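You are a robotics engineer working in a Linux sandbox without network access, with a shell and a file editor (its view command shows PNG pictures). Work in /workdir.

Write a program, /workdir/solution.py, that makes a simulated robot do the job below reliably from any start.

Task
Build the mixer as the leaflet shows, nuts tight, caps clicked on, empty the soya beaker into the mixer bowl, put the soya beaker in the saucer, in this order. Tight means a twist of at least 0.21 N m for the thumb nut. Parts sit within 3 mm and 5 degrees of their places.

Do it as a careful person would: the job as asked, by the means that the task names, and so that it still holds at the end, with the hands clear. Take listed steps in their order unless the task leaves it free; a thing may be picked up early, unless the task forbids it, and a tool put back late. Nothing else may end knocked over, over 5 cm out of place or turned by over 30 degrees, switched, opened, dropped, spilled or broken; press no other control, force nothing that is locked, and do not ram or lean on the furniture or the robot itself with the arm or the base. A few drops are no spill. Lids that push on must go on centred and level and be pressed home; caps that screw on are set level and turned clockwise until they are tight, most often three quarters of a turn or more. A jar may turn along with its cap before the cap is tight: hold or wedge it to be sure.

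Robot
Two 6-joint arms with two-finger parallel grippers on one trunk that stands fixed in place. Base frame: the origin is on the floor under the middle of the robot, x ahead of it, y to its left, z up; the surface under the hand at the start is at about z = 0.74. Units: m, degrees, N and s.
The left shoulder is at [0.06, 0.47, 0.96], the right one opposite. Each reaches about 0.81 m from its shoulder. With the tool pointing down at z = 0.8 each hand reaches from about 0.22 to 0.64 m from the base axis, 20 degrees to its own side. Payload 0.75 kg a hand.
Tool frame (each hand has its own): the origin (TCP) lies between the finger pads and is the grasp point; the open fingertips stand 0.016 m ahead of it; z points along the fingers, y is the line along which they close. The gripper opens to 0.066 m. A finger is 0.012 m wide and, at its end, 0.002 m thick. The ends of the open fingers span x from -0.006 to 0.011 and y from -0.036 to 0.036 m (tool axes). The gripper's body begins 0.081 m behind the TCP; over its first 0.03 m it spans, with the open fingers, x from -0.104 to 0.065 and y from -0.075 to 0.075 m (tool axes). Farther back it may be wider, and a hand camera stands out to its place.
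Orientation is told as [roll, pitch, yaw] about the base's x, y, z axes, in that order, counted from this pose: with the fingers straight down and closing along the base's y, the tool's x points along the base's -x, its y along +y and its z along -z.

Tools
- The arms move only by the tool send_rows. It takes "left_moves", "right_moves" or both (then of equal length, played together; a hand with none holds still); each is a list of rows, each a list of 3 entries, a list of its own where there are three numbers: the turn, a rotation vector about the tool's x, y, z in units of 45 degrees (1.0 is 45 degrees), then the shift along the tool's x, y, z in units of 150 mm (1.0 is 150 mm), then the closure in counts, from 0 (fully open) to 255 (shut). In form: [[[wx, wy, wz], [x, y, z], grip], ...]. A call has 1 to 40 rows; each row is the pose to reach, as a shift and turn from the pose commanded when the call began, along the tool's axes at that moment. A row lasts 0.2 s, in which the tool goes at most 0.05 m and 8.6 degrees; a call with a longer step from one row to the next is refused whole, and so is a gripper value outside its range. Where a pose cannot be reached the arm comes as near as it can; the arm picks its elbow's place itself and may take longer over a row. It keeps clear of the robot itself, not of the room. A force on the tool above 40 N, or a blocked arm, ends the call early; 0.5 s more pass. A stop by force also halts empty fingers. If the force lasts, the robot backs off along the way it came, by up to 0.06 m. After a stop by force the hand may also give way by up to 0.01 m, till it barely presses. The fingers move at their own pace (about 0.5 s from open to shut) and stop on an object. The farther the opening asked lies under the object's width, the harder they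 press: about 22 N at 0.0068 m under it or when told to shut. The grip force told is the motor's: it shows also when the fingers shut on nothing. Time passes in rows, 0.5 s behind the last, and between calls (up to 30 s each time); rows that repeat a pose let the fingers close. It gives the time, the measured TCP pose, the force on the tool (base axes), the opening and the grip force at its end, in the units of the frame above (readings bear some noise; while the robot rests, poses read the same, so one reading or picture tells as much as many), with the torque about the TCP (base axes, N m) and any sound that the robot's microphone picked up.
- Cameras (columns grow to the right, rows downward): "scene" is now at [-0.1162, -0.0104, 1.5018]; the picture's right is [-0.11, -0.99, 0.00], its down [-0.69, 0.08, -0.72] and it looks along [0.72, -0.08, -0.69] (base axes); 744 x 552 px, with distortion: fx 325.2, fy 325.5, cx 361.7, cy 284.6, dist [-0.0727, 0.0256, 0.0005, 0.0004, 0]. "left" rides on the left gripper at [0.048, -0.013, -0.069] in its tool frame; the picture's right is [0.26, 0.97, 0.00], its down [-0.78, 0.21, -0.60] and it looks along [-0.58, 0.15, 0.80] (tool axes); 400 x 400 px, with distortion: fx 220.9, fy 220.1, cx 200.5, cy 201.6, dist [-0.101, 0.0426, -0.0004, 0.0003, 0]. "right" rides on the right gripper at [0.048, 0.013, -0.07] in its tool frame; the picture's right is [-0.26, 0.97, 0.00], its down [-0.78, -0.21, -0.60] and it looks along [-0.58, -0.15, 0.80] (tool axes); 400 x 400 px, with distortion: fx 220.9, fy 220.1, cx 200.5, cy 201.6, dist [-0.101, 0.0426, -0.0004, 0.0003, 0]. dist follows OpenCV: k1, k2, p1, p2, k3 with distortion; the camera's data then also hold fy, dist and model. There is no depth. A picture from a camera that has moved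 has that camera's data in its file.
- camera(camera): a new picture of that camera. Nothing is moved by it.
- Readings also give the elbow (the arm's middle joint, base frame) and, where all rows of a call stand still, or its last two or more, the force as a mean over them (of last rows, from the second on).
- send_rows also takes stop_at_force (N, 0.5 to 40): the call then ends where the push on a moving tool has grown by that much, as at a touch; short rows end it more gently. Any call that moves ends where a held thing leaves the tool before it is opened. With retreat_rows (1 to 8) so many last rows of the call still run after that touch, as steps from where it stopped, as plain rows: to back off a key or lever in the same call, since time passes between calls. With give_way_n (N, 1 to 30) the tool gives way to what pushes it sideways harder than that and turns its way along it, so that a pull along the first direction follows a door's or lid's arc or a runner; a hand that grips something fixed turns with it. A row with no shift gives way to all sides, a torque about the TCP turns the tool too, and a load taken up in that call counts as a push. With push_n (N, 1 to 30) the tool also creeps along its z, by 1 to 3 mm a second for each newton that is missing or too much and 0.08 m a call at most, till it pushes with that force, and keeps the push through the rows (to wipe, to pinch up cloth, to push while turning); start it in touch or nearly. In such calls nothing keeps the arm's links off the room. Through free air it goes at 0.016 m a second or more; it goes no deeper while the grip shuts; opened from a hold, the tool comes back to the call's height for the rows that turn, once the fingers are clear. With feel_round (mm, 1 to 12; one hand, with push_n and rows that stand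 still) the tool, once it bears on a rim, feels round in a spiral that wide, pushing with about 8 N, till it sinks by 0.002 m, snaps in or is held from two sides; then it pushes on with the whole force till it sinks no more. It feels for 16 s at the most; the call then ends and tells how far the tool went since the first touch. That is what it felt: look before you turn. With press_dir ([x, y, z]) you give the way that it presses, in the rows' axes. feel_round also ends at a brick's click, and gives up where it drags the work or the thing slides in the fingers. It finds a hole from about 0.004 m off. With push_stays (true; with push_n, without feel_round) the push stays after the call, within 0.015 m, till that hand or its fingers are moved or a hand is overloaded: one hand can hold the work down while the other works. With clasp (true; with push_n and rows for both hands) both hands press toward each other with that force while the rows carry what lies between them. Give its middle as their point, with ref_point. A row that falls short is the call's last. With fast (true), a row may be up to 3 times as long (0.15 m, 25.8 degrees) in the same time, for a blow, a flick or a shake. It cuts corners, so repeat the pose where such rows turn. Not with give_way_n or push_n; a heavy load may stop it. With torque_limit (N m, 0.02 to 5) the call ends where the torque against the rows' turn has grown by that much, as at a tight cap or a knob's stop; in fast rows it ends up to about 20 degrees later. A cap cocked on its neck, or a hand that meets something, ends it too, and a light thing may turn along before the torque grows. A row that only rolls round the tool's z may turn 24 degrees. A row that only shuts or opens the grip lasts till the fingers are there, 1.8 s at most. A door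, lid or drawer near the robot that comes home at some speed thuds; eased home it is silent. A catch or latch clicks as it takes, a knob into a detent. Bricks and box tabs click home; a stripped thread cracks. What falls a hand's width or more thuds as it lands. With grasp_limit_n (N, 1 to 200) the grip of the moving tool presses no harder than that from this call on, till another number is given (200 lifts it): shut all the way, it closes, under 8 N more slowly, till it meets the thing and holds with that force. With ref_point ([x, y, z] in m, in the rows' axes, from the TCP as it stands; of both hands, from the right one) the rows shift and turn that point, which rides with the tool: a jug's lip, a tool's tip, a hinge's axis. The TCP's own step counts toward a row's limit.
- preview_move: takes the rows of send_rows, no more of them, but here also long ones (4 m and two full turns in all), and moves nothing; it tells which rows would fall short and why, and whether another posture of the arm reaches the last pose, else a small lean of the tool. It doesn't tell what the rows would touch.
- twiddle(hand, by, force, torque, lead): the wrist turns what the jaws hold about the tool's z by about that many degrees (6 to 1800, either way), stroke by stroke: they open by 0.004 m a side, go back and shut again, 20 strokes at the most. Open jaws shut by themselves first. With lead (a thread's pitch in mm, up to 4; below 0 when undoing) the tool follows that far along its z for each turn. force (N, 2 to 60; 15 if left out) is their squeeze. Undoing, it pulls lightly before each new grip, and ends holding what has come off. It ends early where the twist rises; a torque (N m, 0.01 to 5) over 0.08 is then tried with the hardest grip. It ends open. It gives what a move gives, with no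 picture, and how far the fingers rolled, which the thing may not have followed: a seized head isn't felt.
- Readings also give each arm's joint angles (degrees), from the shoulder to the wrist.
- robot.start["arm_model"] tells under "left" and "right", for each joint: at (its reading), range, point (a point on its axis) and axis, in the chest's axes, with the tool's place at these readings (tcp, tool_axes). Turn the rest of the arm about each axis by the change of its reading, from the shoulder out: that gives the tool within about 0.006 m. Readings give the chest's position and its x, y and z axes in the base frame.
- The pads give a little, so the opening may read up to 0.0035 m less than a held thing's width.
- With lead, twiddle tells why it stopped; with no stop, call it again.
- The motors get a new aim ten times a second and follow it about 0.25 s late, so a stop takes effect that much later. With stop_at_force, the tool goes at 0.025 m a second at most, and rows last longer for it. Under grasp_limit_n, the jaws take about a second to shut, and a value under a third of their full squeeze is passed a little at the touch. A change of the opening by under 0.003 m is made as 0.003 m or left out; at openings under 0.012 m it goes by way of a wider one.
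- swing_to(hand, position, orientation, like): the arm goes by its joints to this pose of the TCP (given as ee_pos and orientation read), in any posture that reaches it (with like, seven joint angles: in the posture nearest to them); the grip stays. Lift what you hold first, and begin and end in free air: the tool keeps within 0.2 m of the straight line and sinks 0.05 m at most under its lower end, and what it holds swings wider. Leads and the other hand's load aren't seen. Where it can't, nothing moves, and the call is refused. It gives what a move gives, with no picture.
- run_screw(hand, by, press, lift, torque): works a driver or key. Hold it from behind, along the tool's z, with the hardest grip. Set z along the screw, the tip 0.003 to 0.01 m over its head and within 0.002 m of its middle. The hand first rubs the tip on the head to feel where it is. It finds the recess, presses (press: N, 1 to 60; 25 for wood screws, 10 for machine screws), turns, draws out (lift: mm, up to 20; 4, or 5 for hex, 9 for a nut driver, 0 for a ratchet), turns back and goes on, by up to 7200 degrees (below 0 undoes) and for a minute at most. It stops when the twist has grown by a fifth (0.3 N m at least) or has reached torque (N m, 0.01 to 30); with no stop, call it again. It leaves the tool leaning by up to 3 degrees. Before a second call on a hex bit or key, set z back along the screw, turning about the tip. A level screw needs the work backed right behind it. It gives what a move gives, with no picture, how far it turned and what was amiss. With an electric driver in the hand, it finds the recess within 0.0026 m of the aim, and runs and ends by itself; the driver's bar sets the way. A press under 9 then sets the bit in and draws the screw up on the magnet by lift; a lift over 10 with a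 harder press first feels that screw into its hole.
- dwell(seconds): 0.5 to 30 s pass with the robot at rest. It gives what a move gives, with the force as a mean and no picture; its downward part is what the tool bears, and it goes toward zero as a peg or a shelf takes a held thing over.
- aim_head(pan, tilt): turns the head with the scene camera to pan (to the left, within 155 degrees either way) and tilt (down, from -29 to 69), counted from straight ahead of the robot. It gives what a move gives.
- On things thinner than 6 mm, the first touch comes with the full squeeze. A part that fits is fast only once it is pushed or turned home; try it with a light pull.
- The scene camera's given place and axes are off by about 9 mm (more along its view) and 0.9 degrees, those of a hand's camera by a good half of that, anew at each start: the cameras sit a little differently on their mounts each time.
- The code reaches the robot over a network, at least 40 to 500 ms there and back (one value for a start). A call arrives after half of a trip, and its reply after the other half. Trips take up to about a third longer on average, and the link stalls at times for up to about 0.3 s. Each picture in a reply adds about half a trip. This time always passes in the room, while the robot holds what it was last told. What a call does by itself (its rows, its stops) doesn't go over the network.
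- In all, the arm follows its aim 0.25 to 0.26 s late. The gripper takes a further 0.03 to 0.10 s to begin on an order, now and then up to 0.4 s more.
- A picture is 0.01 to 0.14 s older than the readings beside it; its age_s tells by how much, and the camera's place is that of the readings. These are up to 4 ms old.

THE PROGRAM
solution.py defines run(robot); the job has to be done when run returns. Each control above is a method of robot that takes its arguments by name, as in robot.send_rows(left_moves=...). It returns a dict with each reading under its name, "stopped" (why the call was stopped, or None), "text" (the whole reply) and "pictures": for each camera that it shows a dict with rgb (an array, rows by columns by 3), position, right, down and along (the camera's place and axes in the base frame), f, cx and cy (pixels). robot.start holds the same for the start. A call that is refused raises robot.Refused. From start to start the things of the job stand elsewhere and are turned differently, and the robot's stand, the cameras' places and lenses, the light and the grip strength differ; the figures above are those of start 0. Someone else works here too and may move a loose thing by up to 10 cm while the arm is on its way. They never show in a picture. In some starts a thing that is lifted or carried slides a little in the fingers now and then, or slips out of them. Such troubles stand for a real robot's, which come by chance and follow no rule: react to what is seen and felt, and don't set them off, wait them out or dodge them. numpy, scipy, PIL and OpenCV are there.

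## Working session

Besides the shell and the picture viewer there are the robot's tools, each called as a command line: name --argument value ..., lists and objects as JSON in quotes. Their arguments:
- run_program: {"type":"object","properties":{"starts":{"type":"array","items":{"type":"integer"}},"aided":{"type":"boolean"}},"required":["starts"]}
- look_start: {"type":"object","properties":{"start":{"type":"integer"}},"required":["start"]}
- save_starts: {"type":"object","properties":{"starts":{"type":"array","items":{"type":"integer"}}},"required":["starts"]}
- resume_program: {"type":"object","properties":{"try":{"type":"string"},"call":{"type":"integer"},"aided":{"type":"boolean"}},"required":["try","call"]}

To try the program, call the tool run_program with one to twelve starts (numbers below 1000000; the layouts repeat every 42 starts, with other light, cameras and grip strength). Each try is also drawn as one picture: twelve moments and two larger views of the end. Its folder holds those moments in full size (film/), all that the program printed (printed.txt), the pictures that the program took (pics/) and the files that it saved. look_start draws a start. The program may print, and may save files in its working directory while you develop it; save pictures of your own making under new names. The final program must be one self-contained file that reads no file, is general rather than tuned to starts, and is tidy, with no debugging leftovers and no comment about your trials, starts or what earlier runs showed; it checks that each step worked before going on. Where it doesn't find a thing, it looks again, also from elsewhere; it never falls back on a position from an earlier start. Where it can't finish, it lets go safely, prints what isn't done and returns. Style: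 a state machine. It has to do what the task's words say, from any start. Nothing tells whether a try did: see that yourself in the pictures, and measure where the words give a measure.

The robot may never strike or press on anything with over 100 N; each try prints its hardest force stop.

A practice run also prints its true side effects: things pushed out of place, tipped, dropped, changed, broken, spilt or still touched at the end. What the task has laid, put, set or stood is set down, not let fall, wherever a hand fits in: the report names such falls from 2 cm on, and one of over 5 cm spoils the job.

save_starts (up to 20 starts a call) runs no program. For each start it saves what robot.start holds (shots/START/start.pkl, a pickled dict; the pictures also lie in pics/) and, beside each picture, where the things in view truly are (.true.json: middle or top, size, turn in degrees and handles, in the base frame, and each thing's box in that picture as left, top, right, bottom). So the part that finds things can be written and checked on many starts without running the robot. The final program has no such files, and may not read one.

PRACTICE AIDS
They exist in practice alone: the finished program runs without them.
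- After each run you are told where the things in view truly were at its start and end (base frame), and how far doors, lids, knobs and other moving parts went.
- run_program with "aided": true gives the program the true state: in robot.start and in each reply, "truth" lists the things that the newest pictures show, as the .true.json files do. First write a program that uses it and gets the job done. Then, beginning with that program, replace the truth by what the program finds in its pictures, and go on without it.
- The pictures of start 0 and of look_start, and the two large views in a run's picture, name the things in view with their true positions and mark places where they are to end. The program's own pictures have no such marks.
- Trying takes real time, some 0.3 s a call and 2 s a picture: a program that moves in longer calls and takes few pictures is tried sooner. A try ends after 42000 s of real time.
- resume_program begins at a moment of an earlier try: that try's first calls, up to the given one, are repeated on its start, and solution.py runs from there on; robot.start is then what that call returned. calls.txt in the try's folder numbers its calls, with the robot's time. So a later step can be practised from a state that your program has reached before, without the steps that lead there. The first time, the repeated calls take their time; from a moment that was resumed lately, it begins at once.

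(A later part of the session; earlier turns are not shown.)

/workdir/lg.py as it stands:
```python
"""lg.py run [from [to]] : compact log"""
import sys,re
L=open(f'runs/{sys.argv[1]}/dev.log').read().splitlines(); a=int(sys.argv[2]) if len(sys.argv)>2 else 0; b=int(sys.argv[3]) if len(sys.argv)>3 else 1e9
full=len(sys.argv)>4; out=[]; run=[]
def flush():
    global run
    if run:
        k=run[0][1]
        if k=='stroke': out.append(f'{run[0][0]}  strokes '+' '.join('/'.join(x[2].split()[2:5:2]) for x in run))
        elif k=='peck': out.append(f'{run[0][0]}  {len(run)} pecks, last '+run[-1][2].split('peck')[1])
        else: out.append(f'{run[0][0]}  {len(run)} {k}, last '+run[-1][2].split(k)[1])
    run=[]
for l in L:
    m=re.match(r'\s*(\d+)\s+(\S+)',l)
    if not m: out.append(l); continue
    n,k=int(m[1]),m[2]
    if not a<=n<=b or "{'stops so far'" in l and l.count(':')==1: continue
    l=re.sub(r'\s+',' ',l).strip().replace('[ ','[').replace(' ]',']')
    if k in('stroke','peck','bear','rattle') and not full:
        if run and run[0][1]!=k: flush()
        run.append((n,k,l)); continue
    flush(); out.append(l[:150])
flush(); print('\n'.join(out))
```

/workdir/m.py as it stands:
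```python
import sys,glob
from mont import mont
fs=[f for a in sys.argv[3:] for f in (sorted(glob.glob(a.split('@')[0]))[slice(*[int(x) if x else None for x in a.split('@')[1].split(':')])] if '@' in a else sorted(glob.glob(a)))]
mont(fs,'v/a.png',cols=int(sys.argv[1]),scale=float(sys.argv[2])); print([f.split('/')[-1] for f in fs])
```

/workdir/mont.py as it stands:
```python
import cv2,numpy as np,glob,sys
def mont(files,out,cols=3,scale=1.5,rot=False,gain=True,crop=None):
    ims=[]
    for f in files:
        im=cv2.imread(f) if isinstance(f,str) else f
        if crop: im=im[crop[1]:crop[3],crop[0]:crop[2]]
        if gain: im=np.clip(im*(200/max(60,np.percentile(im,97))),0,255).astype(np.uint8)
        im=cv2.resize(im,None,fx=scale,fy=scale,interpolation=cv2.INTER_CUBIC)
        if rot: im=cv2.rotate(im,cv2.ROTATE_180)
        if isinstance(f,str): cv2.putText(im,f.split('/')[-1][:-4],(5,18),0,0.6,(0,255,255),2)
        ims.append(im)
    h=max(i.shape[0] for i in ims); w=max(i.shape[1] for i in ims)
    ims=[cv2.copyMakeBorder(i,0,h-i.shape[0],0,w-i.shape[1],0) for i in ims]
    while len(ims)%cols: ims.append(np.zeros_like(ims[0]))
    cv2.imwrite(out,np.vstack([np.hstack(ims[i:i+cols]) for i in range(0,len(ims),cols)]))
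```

View /workdir/v/a.png

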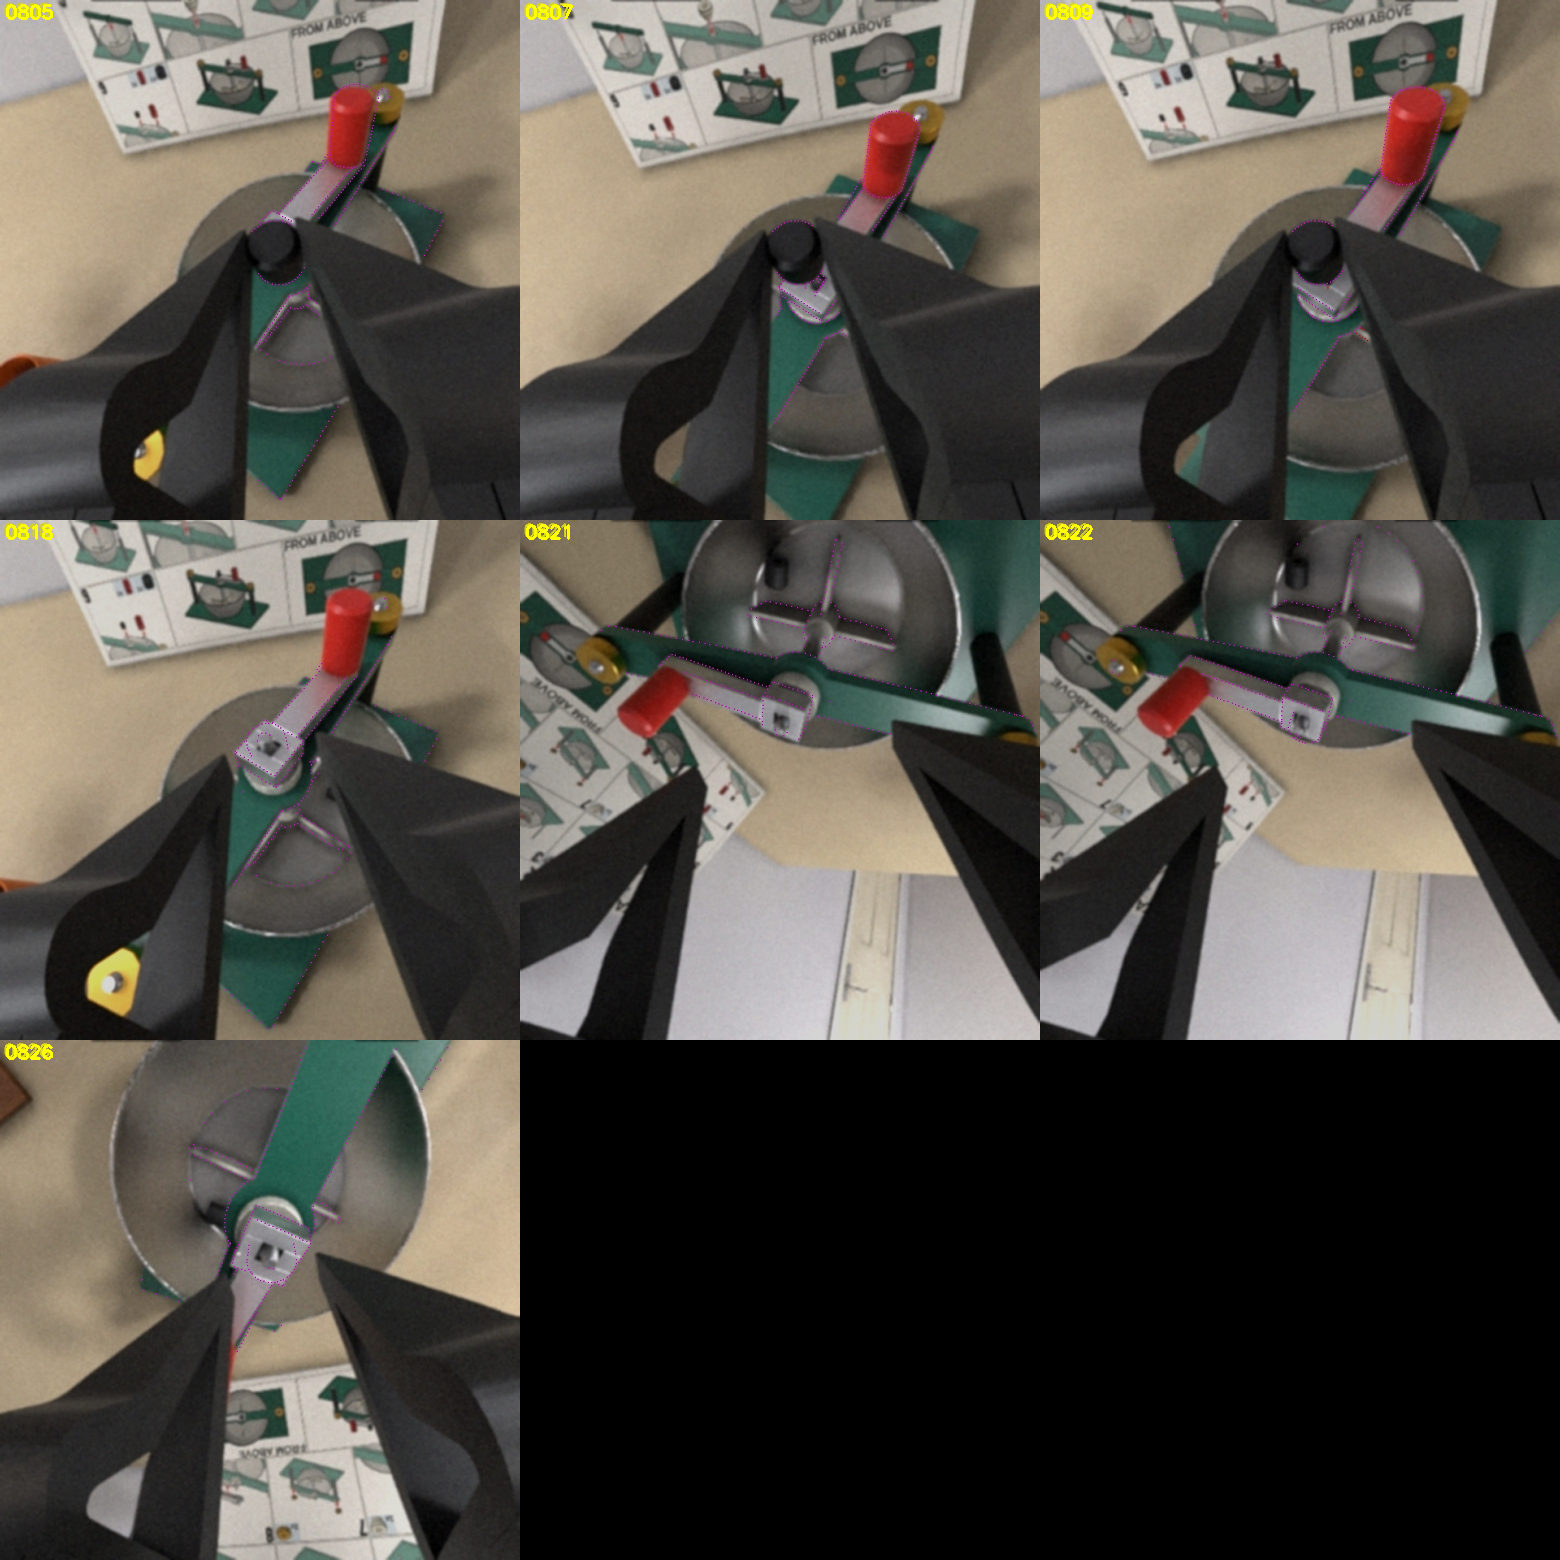

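```bash
cd /workdir && cat > pk.py <<'E'
import sys,re,glob
name=sys.argv[1]
for f in sorted(sum([glob.glob('runs/%s*/dev.log'%a) for a in sys.argv[2:]],[])):
    cur=None; out=''
    for l in open(f):
        if ' == ' in l:
            if out: print(f.split('/')[1][:3]+f.split('start')[1][:2],out); out=''
            cur='== fit (fit the %s)'%name in l
        if cur and 'peck off' in l: out+=' %s'%l.split()[-1].strip(']')
        if cur and 'let go' in l: out+=' | go '+l.split('at')[1].split(']')[0].split()[-1]+' seen '+l.split()[-1].strip(']')
E
for n in "shaft cap" nut "crank cap" bowl; do echo $n; python pk.py "$n" 051 054 061 062 063 | cut -c1-150; done; sed -n '/^class Fit/,$p' src/c_picture.py
```

```text
shaft cap
05176  3.7 | go 3. seen 2.2
05485  6.7 | go 3.6 seen 1.9
06188  8.8 8.8 8.7 8.5 8.3 8.3 8.4 8.2 8.4 8.5 8.5 8.9 8.7 8.6 8.5 8.8 8.9 8.4 8.4 7.8 7.7 8.9 8.5 8.3 8.1 7.9 
0628/  3.7 | go 2.4 seen -1.4
06312  4.5 | go 2.5 seen 1.6
06325  11.6 12.2  12.3 12.2 12.5 12.5 12.8 12.8 13.1 12.9 5.7 | go 4.5 seen 3.5
0634/  6.5 | go 6.8 seen -5.8
nut
05171  13.5 | go 5.1 seen 
05171  15.5  14.8 15.5 9.7 | go 5.9 seen 6.6
05176  9.2 | go 4.8 seen 7.1
05176  19.1 18.2 14.6 14.8 14.7 12.2 | go 6.2 seen 5.1
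05485  12.8 | go 6.8 seen 6.3
05485  | go 2.1 seen 0.7
05485  16.7 16.8 16.4 17.1  16.8 16.9 16.4 16.9 16.9 17.1 16.7 16.9 17.1 16.4 17.2 16.9 17.2 17.3 16.9 13.1 | go 5.9 seen 7.2
05488  11.7 | go 6.6 seen 0.7
05488  15.4 15.8 15.4 15.4  15.5 14.9 15.3 15.4 15.3 15.5 15.6 15.1 16.3 15.5 10.5 | go 5.3 seen 5.6
05489  16.4 16.5 16.8 16.3  16.4 15.9 16.3 16.4 16.5 16.4 16.4 13.4 | go 6.3 seen 6.3
05489  6.6 | go 3.3 seen 1.8
05494  16.2 16.4 16.3 17.3 16.2 16.4 15.9 16.3 17.3 16.8 16.7 16.7 16.1 16.3  15.9  16.5 11.9 | go 7.3 seen 6.3
05494   15.8 15.8 15.9 15.7 15.7 15.9 15.5 15.5 15.8 15.8 14.7 15.8 15.9  | go 5.2 seen 5.5
06188  8.5 | go 7.8 seen 6.5
06188  16.9 16.7  16.9 16.8 6.6 | go 6.6 seen 6.1
06216  12.3 | go 6.9 seen 
06216  17.1 16.9 16.8 11.4 | go 6.3 seen 
0628/  11.3 | go 7.3 seen 5.9
0628/  12.4 | go 6.5 seen 6.2
06312  18.1 8.7 | go 6.4 seen 5.3
06312  9.8 | go 7.1 seen 6.7
06325  10.6 | go 6.5 seen 7.8
06325  12.1 | go 6.1 seen 5.7
0634/  11.4 | go 7.4 seen 7.3
0634/  18.1 17.9 17.9 17.8 10.1 | go 7. seen 6.6
crank cap
05176  18.9 19.8 19.7 20.9 21.2 13.7 | go 7.3 seen 0.3
05485  20.2 16.9 | go 6.6 seen -1.6
05494  19.1 19.5 19.8 19.5 19.8 20.4 20.3  20.8 21.2 20.8 21.5 21.5 21.5 21.4 21.5 22.1 21.7 21.9 22.3 22.4 22.2 21.8 22.5 22.5 22.5 22.7
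06188  19.5 21.1 21.3 16.2 | go 5.2 seen 
0628/  17.4 | go 3.3 seen 1.5
06312  16.2 | go 3.1 seen 1.7
06325  23.1  | go 3.7 seen 0.8
0634/  22.3 16.1 | go 4.7 seen 
bowl
05171  -1.1 | go -2.5 seen -1.4
05176  -3.2 | go -5.1 seen -0.9
05485  0.1 | go 0.4 seen -0.7
05488  1.3 | go -1.3 seen -1.5
05489  -0.7 | go 0.6 seen -2.1
05494  -2.6 | go -5.6 seen -1.6
06216  5.1 2.2 3.9  4.5 4.9 3.9 3.7 4.5 2.2 6.2 2.6 4.7 1.5 | go -0.4 seen -1.5
0628/  3.5 4.7 4.7 5.4 5.3 4.4 3.6 3.8 2.7 1.1 | go 1.4 seen -1.6
06312  6.2   | go -0.8 seen -1.4
06319  4.5 5.9 3.9 2.9 4.1  3.4 4.5  3.5 1.4 | go -0.6 seen -1.1
06325  2.1 3.1 3.1 3.7 3.1 3.7 2.4 1.8 | go 1.4 seen -2.1
0634/  -1.3 | go -3.7 seen -1.8
class Fit:
    """A shape's pose in a picture, with the information on it and how well the edges bear it out."""
    REACH = np.arange(-7, 7.1, 0.5)
    SCALES = (1.0, 2.0, 4.0, 8.0)
    FEWEST = 10

    def __init__(self, picture, shape, prior, spread, blockers=(), seed=0):
        self.picture, self.shape, self.blockers = picture, shape, blockers
        self.prior, self.stiffness = prior, np.linalg.inv(spread + 1e-12 * np.eye(6))
        self.pose, self.support, self.likeness, self.length, self.surprise = prior, 0.0, 0.0, 0.0, 0.0
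        self.rng = np.random.default_rng(seed)
        start = self.search(spread)
        if start is not None:
            self.refine(start)

    def contour(self, T, most=220):
        contour = Contour(self.picture, self.shape, T, self.blockers, most)
        return contour if contour.count >= self.FEWEST else None

    def search(self, spread):
        """A random search that narrows from the prior's spread down to about a pixel."""
        T, contour = self.prior, self.contour(self.prior, 90)
        if contour is None:
            return None
        moves = np.einsum("nia,nib->ab", contour.motion, contour.motion) / contour.count
        width = np.sqrt(np.trace(moves @ spread))
        size = np.sqrt(contour.pixels.var(0).sum())
        cloud, turn = spread * 1.7, 0
        while width > 1.0:
            scale = max(s for s in self.SCALES if s <= max(1.0, min(width / 2.5, size / 2.5)))
            count = int(np.clip(25 * (width / scale) ** 2, 350, 4000))
            tries = self.rng.standard_normal((count, 6)) @ np.linalg.cholesky(cloud + 1e-14 * np.eye(6)).T
            tries[0] = 0
            off = tries + pose_gap(T, self.prior)
            cost = 0.5 * ((off @ self.stiffness) * off).sum(1)
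            T = nudged(T, tries[np.argmax(30 * self.scores(contour, tries, scale) - cost)])
            width, turn = min(width * 0.6, 3 * scale), turn + 1
            cloud = np.linalg.inv(self.stiffness + 3 * moves / width ** 2)
            if turn % 2:
                contour, anchor = self.contour(T, 90), T
                if contour is None:
                    return None
            else:
                contour.pixels = contour.pixels + contour.motion @ pose_gap(T, anchor)
        return T

    def scores(self, contour, tries, scale):
        pixels = contour.pixels + (tries @ contour.motion.reshape(-1, 6).T).reshape(len(tries), -1, 2)
        nx, ny = contour.normal.T
        share = np.where(contour.crease, 0.0, 0.65)
        taste = np.column_stack([share * nx, share * ny, 0.5 * (nx * nx - ny * ny), nx * ny])
        answer = np.zeros(pixels.shape[:2])
        for material in np.unique(contour.material):
            these = contour.material == material
            field = sample(self.picture.edge_field(material, scale), pixels[:, these])
            answer[:, these] = np.einsum("tnc,nc->tn", field, taste[these])
        answer = np.where(self.picture.shows(pixels, 1), np.clip(answer, -0.2, 1.0), 0.15)
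        return answer @ contour.weight / contour.weight.sum()

    def profiles(self, contour):
        """Along each normal: the strength of an edge, and the material's look inside and outside it."""
        pixels = contour.pixels[:, None] + contour.normal[:, None] * self.REACH[:, None]
        colour = sample(self.picture.level, pixels)
        change = np.sqrt(((colour[:, 4:-2] - colour[:, 2:-4]) ** 2).mean(2))
        strength = change / (0.012 + 0.03 * colour[:, 3:-3].mean(2))
        look = np.zeros(pixels.shape[:2])
        for material in np.unique(contour.material):
            these = contour.material == material
            look[these] = sample(self.picture.looks(material), pixels[these])
        inner, outer = look[:, :-6], look[:, 6:]
        gate = np.where(contour.crease[:, None], 0.5, 0.25 + 0.75 * np.clip(inner - outer, 0, 1))
        shape = change * np.sqrt(gate)
        peak = (shape[:, 1:-1] >= shape[:, :-2]) & (shape[:, 1:-1] > shape[:, 2:])
        bend = np.minimum(shape[:, 2:] + shape[:, :-2] - 2 * shape[:, 1:-1], -1e-9)
        place = self.REACH[4:-4] + np.clip(0.25 * (shape[:, :-2] - shape[:, 2:]) / bend, -0.25, 0.25)
        trust = (soft(strength, 0.5, 2.0) * (0.6 + 0.4 * soft(strength, 2.0, 10.0)))[:, 1:-1] * peak
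        return place, trust, gate[:, 1:-1], inner[:, 1:-1]

    def refine(self, T):
        for windows in ((2.0, 1.4, 1.0), (1.0, 0.7, 0.7)):
            contour = self.contour(T)
            if contour is None:
                return
            place, trust, gate, inner = self.profiles(contour)
            J, rows = contour.jacobian, np.arange(contour.count)
            apart = np.linalg.norm(contour.pixels[:, None] - contour.pixels, axis=2)
            model_error = 0.12 * MM * self.picture.focal[0] / contour.points[:, 2].mean()
            shared = (0.2 ** 2 * (1 + contour.normal @ contour.normal.T) + (0.25 ** 2 + model_error ** 2) *
                      (contour.edge[:, None] == contour.edge) * np.exp(-apart / 25))
            step, off = np.zeros(6), pose_gap(T, self.prior)
            for window in windows:
                miss = place - (J @ step)[:, None]
                vote = trust * gate / (1 + (miss / (1.5 * window)) ** 2) ** 2
                best = vote.argmax(1)
                found, weight = place[rows, best], vote[rows, best]
                solved = np.linalg.solve(shared + np.diag((0.5 * window) ** 2 / (weight + 1e-6)), J)
                self.information, pull = J.T @ solved, solved.T @ found
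                step = np.linalg.solve(self.information + self.stiffness, pull - self.stiffness @ off)
            T = nudged(T, step)
        self.pose, self.pull = T, pull - self.information @ step
        miss = np.abs(place - (J @ step)[:, None])
        share = contour.weight / contour.weight.sum()
        self.support = share @ (soft(trust, 0.1, 0.5) * soft(miss, 1.6, 0.8)).max(1)
        self.likeness = share @ inner[rows, miss.argmin(1)]
        self.length = contour.weight.sum()
        self.surprise = float(np.sqrt((off + step) @ self.stiffness @ (off + step)))
        self.seen, self.found, self.votes = contour, found, weight
```

```bash
cd /workdir && python lg.py 063_start19 362 496 full | cut -c1-120; S=1 python tr.py 063_start19 362 496 "bridge:stand" paddle:stand| cut -c1-200 | awk 'NR%2==1'; L=runs/063_start19/look; python m.py 3 0.65 "$L/036[6-9].jpg" "$L/047*.jpg" "$L/048*.jpg" "$L/050[0-1].jpg"
```

```text
362 gap 41.2 in hand [0.8 0.3 -0.1] turn [0.3 -0. -0.]
362 == fit (fit the bridge) t 726
379 peck off [0. 0.] at [0.4 0.8 27.7]
386 peck off [0. 0.] at [0. -0.1 27.2]
391 peck off [1.4 0.] at [1.3 -0.6 27.5]
397 peck off [-1.4 0.] at [-0.8 -1.3 27.6]
403 peck off [0.7 1.2] at [0.5 3.1 27.4]
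408 peck off [-0.7 -1.2] at [0.1 -1.8 27.5]
411 peck off [-0.7 1.2] at [-1.7 0.5 27.7]
418 peck off [0.7 -1.2] at [1. 0.7 27.4]
424 peck off [0. 0.] at [0.1 1.4 27.6]
431 peck off [2.2 1.2] at [-0.2 1.4 27.9]
435 peck off [-2.4 0.6] at [-1.8 -1.3 27.5]
440 peck off [1.3 -2.2] at [2.3 -2.6 22.6]
445 rattle 18.4 [2.3 0.1 14.5]
450 rattle 13.8 [1.8 1.7 13.8]
455 rattle 14.4 [1.3 -0.1 13.8]
460 rattle 14.0 [1. -0.4 13.6]
465 rattle 13.6 [1.2 2.2 13.6]
470 rattle 13.7 [1.4 2.6 13.4]
473 let go at [1.4 2.6 13.4] seen True [-0.9 -4.7 12.9]
473 == check_seat (fit the bridge) t 956
477 SETBACK the bridge is not home check_seat
477 == recover (fit the bridge) t 963
480 == fetch (fit the bridge) t 968
490 == fit (fit the bridge) t 987
493 !! row 4 (right hand): the held thing left the tool; the commanded pose is now the
493 SETBACK the bridge slipped out of the fingers fit/approach/travel/check
493 == recover (fit the bridge) t 992
496 == seek (fit the bridge) t 996
362 | bridge* [30.4 -418.6 -32.5] tilt[-0.0 0.1] yaw180 T[34.0 -417.0 -30.0] t0 y0 | paddle [-0.9 0.4 14.7] tilt[-0.2 -0.1] yaw141 T[0.0 1.0 17.0] t0 y-38 BB
367 | bridge* [-1.4 1.3 110.8] tilt[-0.3 -0.3] yaw-39 T[0.0 2.0 113.0] t0 y141 | paddle [-0.8 0.4 14.7] tilt[-0.2 -0.1] yaw141 T[0.0 1.0 17.0] t0 y-38 PBBSB
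374 | bridge* [1.5 3.3 77.4] tilt[0.0 -0.3] yaw-39 T[2.0 5.0 79.0] t0 y140 | paddle [-0.7 0.4 14.8] tilt[-0.2 -0.1] yaw141 T[0.0 1.0 17.0] t0 y-38 PBBSB
393 | bridge* [0.9 0.5 72.9] tilt[0.7 0.4] yaw-39 T[2.0 2.0 75.0] t1 y141 | paddle [-0.6 0.3 14.9] tilt[-0.3 -0.1] yaw141 T[0.0 1.0 17.0] t0 y-38 PBBSB
413 | bridge* [-0.7 3.2 77.0] tilt[0.1 -0.1] yaw-40 T[0.0 5.0 79.0] t0 y140 | paddle [-0.6 0.3 14.9] tilt[-0.3 -0.1] yaw141 T[0.0 1.0 17.0] t0 y-38 PBBSB
437 | bridge* [-1.2 2.2 78.0] tilt[-0.0 -0.0] yaw-39 T[-1.0 4.0 79.0] t0 y141 | paddle [-0.5 0.3 14.8] tilt[-0.3 -0.1] yaw141 T[0.0 1.0 17.0] t0 y-38 PBBSB
476 | bridge [4.5 5.0 57.8] tilt[5.4 -1.1] yaw-44 T[5.0 3.0 60.0] t8 y139 | paddle [-0.3 0.3 15.0] tilt[-0.2 -0.2] yaw142 T[0.0 1.0 17.0] t0 y-38 BSP
483 | bridge [3.6 3.4 56.9] tilt[6.9 -1.9] yaw-41 T[5.0 3.0 60.0] t8 y139 | paddle [-0.3 0.4 15.0] tilt[-0.1 -0.3] yaw142 T[0.0 1.0 17.0] t0 y-38 PSB
492 | bridge* [3.9 1.6 73.9] tilt[6.8 -9.8] yaw-40 T[5.0 2.0 76.0] t10 y139 | paddle [-1.3 0.0 14.8] tilt[-0.4 -0.5] yaw140 T[0.0 1.0 17.0] t0 y-39 PBBSB
['0367.jpg', '0369.jpg', '0473.jpg', '0476.jpg', '0477.jpg', '0483.jpg', '0486.jpg', '0501.jpg']
```

View /workdir/v/a.png

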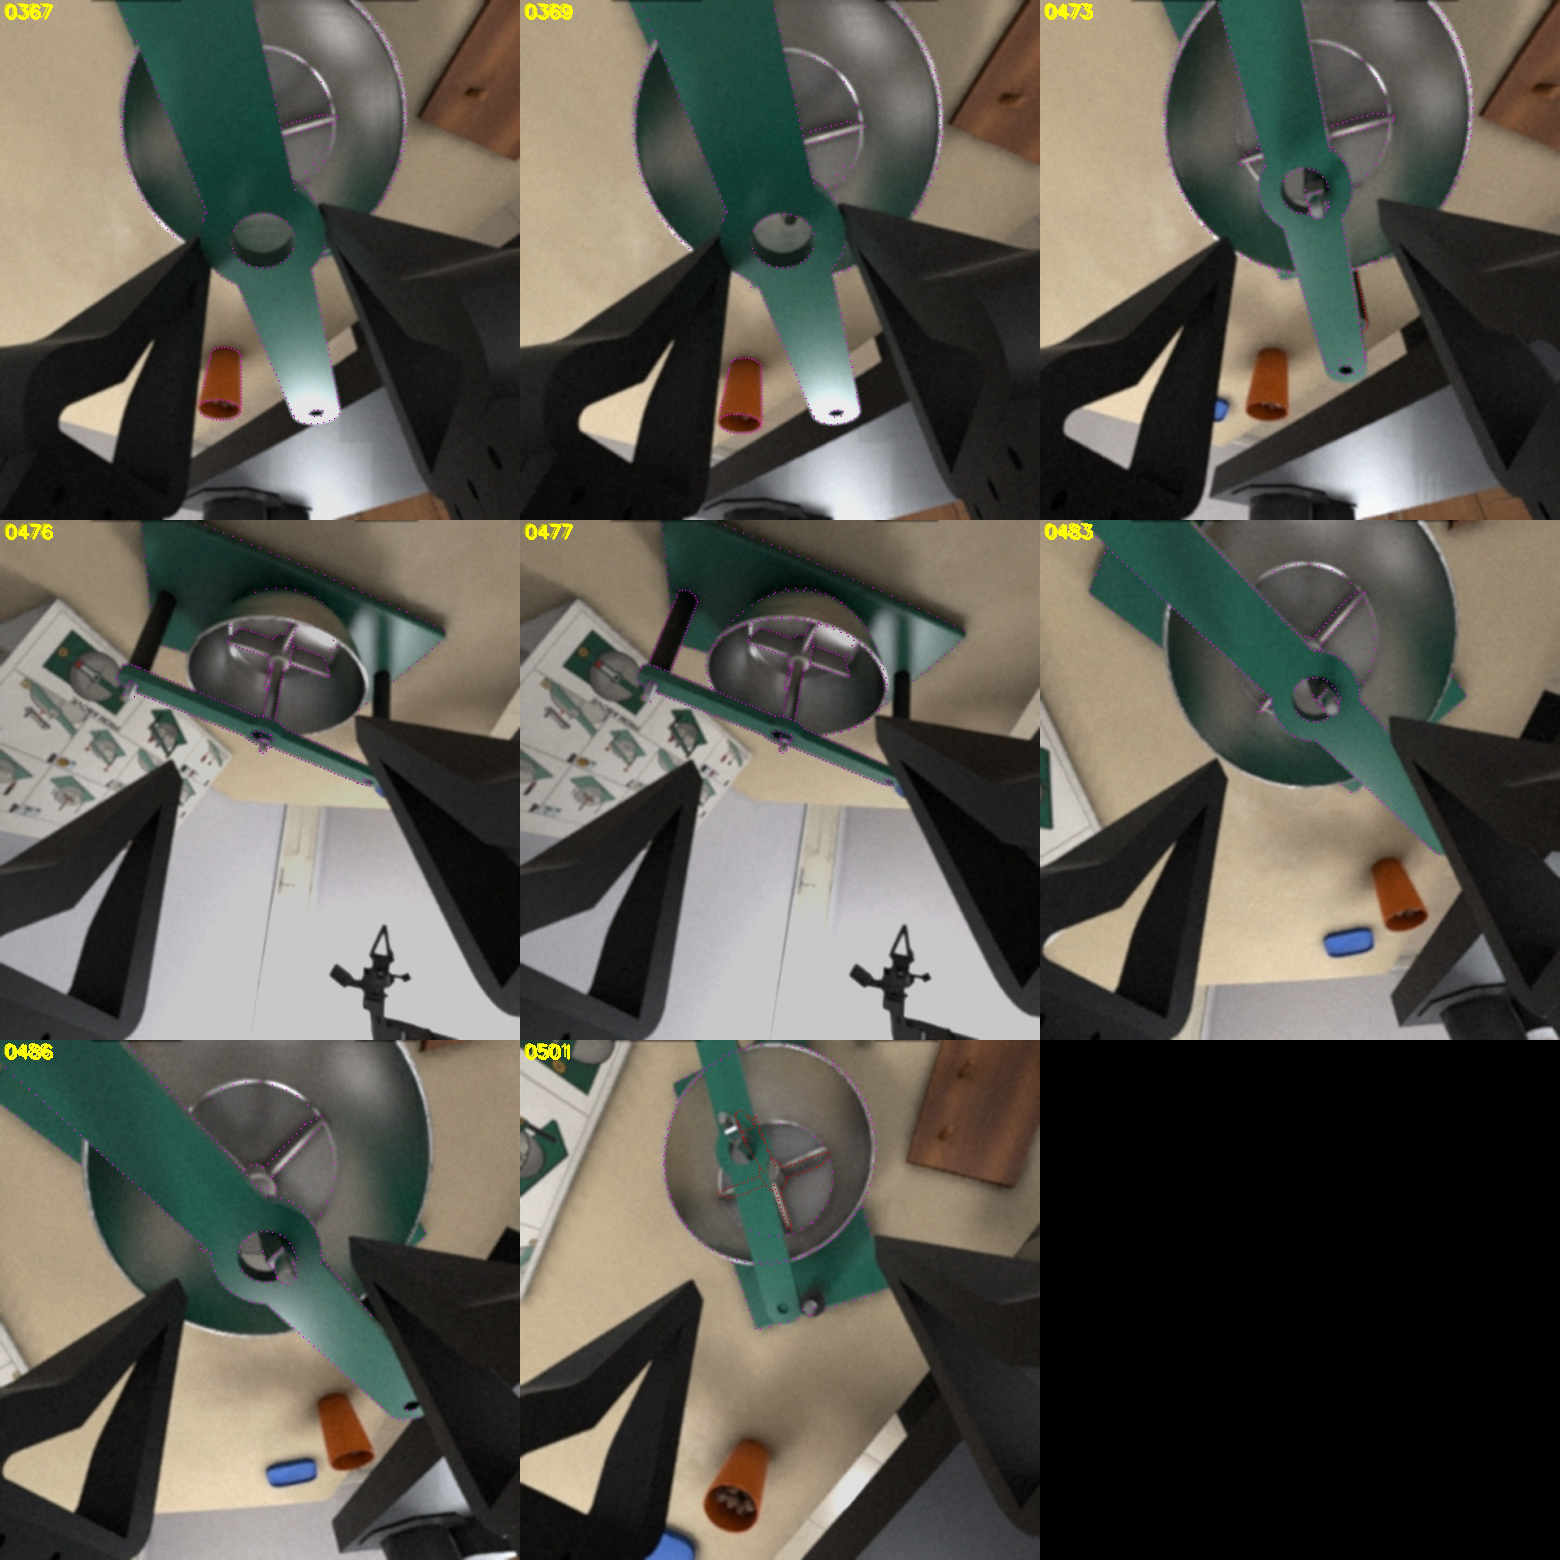

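```bash
cd /workdir && wc -l src/* && cat src/k_seat.py
```

```text
   117 src/a_geom.py
   176 src/b_shape.py
   237 src/c_picture.py
   190 src/d_parts.py
    86 src/e_estimator.py
   297 src/f_arm.py
   202 src/g_sight.py
   105 src/h_world.py
   193 src/h_x_find.py
   263 src/i_hand.py
   299 src/j_carry.py
   246 src/k_seat.py
   178 src/l_walk.py
    94 src/m_pour.py
   455 src/z_job.py
  3138 total
# ---------------------------------------------------------------------------
# Fitting a held part onto a pin or into a hole, tightening nuts, pressing caps home
# ---------------------------------------------------------------------------

# Where a part belongs: its pose on a parent, the height over that pose at which it first has to
# find its way in, the height from which it comes down, and how high it may stay when let go.
Seat = namedtuple("Seat", "parent local entry rise proud")

SEARCH = [np.zeros(3)] * 2 + [rot_z(a * DEG)[:, 0] * r * MM for r, turns in
                              ((1.4, (0, 180, 60, 240, 120, 300)), (0, (0,)), (2.5, range(30, 1100, 135)),
                               (3.4, range(0, 1080, 108)))
                              for a in turns]
CRANK_DROOP = pose(rot_y(7.5 * DEG), UP * 1.6 * MM)  # its end sinks to the bridge till the shaft cap is on
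PITCH = 1.25 * MM
LEAST_TWIST = 0.21 + 0.08  # what makes a nut tight, and what the wrist's friction adds to the reading


class Fitting:
    """Brings the part in a hand down to its seat."""

    def __init__(self, hand, seat, plan):
        self.hand, self.seat, self.thing = hand, seat, hand.held
        turn = heading((inv(seat.parent.pose) @ plan.target)[:, 0])
        self.local = seat.local @ pose(rot_z(turn - wrap(turn, 90 * DEG)))
        self.tool_axes = (plan.target @ plan.grasp.held)[:3, :3]
        self.offset, self.rattles = np.zeros(3), 0

    @property
    def foot(self):
        return self.thing.local[:3, 3]

    @property
    def place(self):
        """Where the part is, counted from its seat."""
        return (inv(self.seat.parent.pose @ self.local) @ self.thing.pose)[:3, 3]

    @property
    def height(self):
        return self.place[2]

    @property
    def engaged(self):
        """Whether the part is already on its pin or in its hole."""
        return norm(self.place[:2]) < 4 * MM and self.height < self.seat.entry - 3 * MM

    def goal(self, height):
        """The tool's pose that holds the part in line with its seat, at a height over it."""
        seated = self.seat.parent.pose @ self.local
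        R = seated[:3, :3] if self.thing.kind.period else self.tool_axes @ self.thing.local[:3, :3]
        return pose(rot_between(R[:, 2], seated[:3, 2]) @ R, apply(seated, UP * height) + self.offset) @ inv(self.thing.local)

    def look(self):
        return self.hand.look(self.seat.parent, self.thing, others=4)

    def approach(self):
        """Comes in by way of a place from which the camera sees past the part to its seat."""
        hand, seat = self.hand, self.seat
        above = self.goal(seat.rise + 0.02)
        aside = nudged(above, np.r_[unit(above[:3, 0] * [1, 1, 0]) * -0.025, 0, 0, 0])
        if hand.solve(aside) is not None and hand.clearance(hand.world.obstacles(), aside) > 8 * MM and hand.route(aside):
            hand.travel(aside)
            self.look()
        hand.travel(self.goal(seat.rise + 0.02))
        self.look()
        hand.move(self.goal(seat.rise + 0.006))
        hand.check()
        self.look()
        if seat.rise > seat.entry + MM:
            hand.settle(self.goal(seat.rise + HOVER), self.foot, across=1.2 * MM, tries=3)
            hand.move(self.goal(seat.entry + HOVER), 0.008, contact=True)
            hand.check()
            self.look()

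    def find_way_in(self, entry, depth=7 * MM):
        """Pecks at the entry, on and then around where it is seen, until the part sinks in."""
        hand, middle, rims = self.hand, self.offset, [entry]
        for count, offset in enumerate(SEARCH):
            self.offset = middle + offset
            hand.settle(self.goal(entry), self.foot, across=0.7 * MM, along=2 * MM, tries=4, hover=HOVER)
            hand.dip(self.foot, self.height - entry + depth)
            hand.check()
            if entry - 0.6 * depth < self.height < np.median(rims) - 1.2 * MM:
                hand.dip(self.foot, 1.5 * depth)
                hand.check()
            self.pecked(entry)
            if self.height < max(entry - 0.6 * depth, 1.5 * MM):
                self.offset = middle + 0.8 * offset
                return True
            rims.append(self.height)
            hand.dip(self.foot, -HOVER)
            if count % 2 == 0:
                self.look()
        return False

    def pecked(self, entry):
        pass

    def sink(self):
        """Goes on down till the part is home or something stops it."""
        hand, proud = self.hand, self.seat.proud
        while self.height > proud + 6 * MM:
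            aim = max(self.height - 20 * MM, proud)
            hand.move(self.goal(aim), 0.008, contact=True)
            hand.check()
            if self.height > aim + 4 * MM:
                break
        for push in (5 * MM, 10 * MM):
            hand.dip(self.foot, np.clip(self.height - proud + 2 * MM, 0, 5 * MM) + push)
            hand.check()
            if self.height < proud:
                break
        hand.relax()

    def rattle(self, reach, turn, bearing=6 * MM):
        """Bears lightly on the part and sways it to and fro through the middle of its play."""
        hand, path = self.hand, []
        goal = self.goal(self.height - bearing)
        foot = apply(goal, self.foot)
        for k in range(25):
            sway = rot_z(k * 10 * DEG + self.rattles)[:, 0] * reach * np.sin(k * np.pi / 3)
            R = rot_z(turn * np.sin(k * np.pi / 4))
            path.append(hand.readings_for(pose(R, foot - R @ foot + sway) @ goal))
        self.rattles += 1
        hand.follow(path, contact=True)
        hand.check()

    def work_down(self):
        """Works the part down past every ledge on its way. True if it gets home."""
        for _ in range(6):
            self.sink()
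            if self.height < self.seat.proud + 0.5 * MM:
                return True
            self.rattle(6 * MM, 2.5 * DEG * bool(self.thing.kind.period))
        return False

    def turn_along(self, stand):
        """Turns the part, and the shaft with it, till it lies along the stand."""
        self.look()
        turn = wrap(heading(stand.pose[:, 0]) - heading(self.thing.pose[:, 0]), np.pi)
        if abs(turn) > 1.5 * DEG:
            self.seat.parent.local = self.seat.parent.local @ pose(rot_z(turn))
            self.seat.parent.loosen(variances(0, [0, 0, 3]))
            self.hand.move(self.hand.pose @ self.thing.local @ pose(rot_z(turn)) @ inv(self.thing.local), contact=True)

    def let_go(self):
        """Leaves the part on its parent, draws back and looks at it."""
        hand, thing, seat = self.hand, self.thing, self.seat
        height = max(self.height, 0)
        hand.let_go()
        R = self.local[:3, :3] if thing.kind.period else np.eye(3)
        local, doubt = pose(R, seat.local[:3, 3] + UP * height / 2), 0.4
        if thing.name == "crank":
            local, doubt = local @ CRANK_DROOP, 2
        thing.reset(seat.parent, local, variances([0.6, 0.6, 1 + height / MM], [doubt, doubt, 2]))
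        hand.withdraw()
        return hand.look(seat.parent, thing)


def tighten(hand, nut, seat):
    """Runs a nut down its thread stroke by stroke and then pulls it tight. True if it bears the twist."""
    stand, axis_point = seat.parent, np.array([0, 0, 12 * MM])
    height = np.clip((nut.local - seat.local)[2, 3], 0, 7 * MM)

    def over_nut(above, roll):
        T = raised(pose(TOOL_DOWN, apply(stand.pose, seat.local[:3, 3])), height + 19 * MM + above)
        for _ in range(2):
            T = T @ pose(rot_z(roll - hand.readings_for(T)[5]))
        return T

    def roll(by, step, **options):
        start, count = hand.command.copy(), int(abs(by) / step) + 1
        sinking = np.eye(6)[1] * -PITCH / (2 * np.pi) / hand.levers(axis_point)[2, 1] * bool(options)
        return hand.send([start + (np.eye(6)[5] + sinking) * by * (k + 1) / count for k in range(count)], **options)

    hand.set_grip(0.042)
    hand.travel(over_nut(0.03, -150 * DEG))
    twist, wanted = 0.0, 0.38
    for stroke in range(14):
        hand.look(stand, nut, others=1)
        if stroke == 0:
            hand.settle(over_nut(0.03, -150 * DEG), axis_point, across=1.5 * MM, along=5 * MM, tries=2)
            hand.move(over_nut(0, -150 * DEG), 0.01)
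        hand.settle(over_nut(0, -150 * DEG), axis_point, across=1.2 * MM, along=1.2 * MM, tries=3)
        hand.check()
        hand.set_grip(0, 2)
        if not 0.022 < hand.gap < 0.03:
            hand.set_grip(0.042, 2)
            raise Setback("the fingers did not close on the nut")
        if height > 6 * MM:
            hand.dip(axis_point, 4 * MM)
        start = hand.q[5]
        roll(295 * DEG, 12 * DEG, torque_limit=0.15)
        height = max(0.0, height - (hand.q[5] - start) / (2 * np.pi) * PITCH)
        if hand.stopped:
            wanted, end = max(wanted - 0.025, LEAST_TWIST), min(hand.q[5] + 45 * DEG, hand.HIGHEST[5])
            while hand.command[5] < end and twist < 0.38:
                hand.ramp(hand.command + np.eye(6)[5] * 2.2 * DEG, 1, 1)
                twist = max(twist, -hand.twist)
                if hand.stopped:
                    break
        hand.relax()
        hand.set_grip(0.042, 2)
        nut.local = raised(nut.local, height - (nut.local - seat.local)[2, 3])
        nut.loosen(variances([0, 0, 1.0], 0))
        if twist > wanted:
            hand.withdraw()
            hand.look(stand, nut)
            return (nut.local - seat.local)[2, 3] < 2 * MM
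        roll(-150 * DEG - hand.q[5], 22 * DEG)
        hand.check()
        hand.look(nut, others=0)
        height = np.clip((nut.local - seat.local)[2, 3], 0, 7 * MM)
    hand.withdraw()
    return False


def press(hand, cap):
    """Presses on a cap with the fingertips, harder and harder till it clicks."""
    obstacles, options = hand.world.obstacles(cap), []

    def on_top(R, above):
        return pose(R, apply(cap.pose, UP * cap.shape.corners[:, 2].max()) + UP * above - R @ TIP)

    for yaw, lean in itertools.product(range(0, 360, 20), (0, -8, 8, -15, 15)):
        T = on_top(rot_z(yaw * DEG) @ rot_y(lean * DEG) @ TOOL_DOWN, 0)
        if hand.clearance(obstacles, raised(T, -8 * MM), 5 * MM) > 3 * MM:
            options.append((hand.strain(T) + hand.strain(raised(T, 0.03)) + hand.view_cost(T) + (lean / 10) ** 2, T))
    R = min(options, key=first, default=(0, hand.home))[1][:3, :3]
    hand.set_grip(0.03)
    hand.travel(on_top(R, 0.028))
    hand.move(on_top(R, 0.01))
    if not hand.look(cap.parent, cap) and not hand.look(cap):
        raise Setback("the %s does not show on its pin" % cap.name)
    hand.set_grip(5 * MM, 2)
    hand.settle(on_top(R, 0), TIP, across=0.8 * MM, hover=HOVER)
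    hand.dip(TIP, 2 * HOVER)
    touch = apply(hand.pose, TIP)
    for force in range(4, 35, 3):
        hand.bear(hand.q, -UP * force, TIP)
        if hand.clicked and force > 8 or hand.stopped or norm((apply(hand.pose, TIP) - touch)[:2]) > 6 * MM:
            break
    hand.relax(4)
    hand.lift(0.02)
    hand.set_grip(0.03)
    cap.loosen(variances([0, 0, 4], 0))
    hand.look(cap.parent, cap)
```

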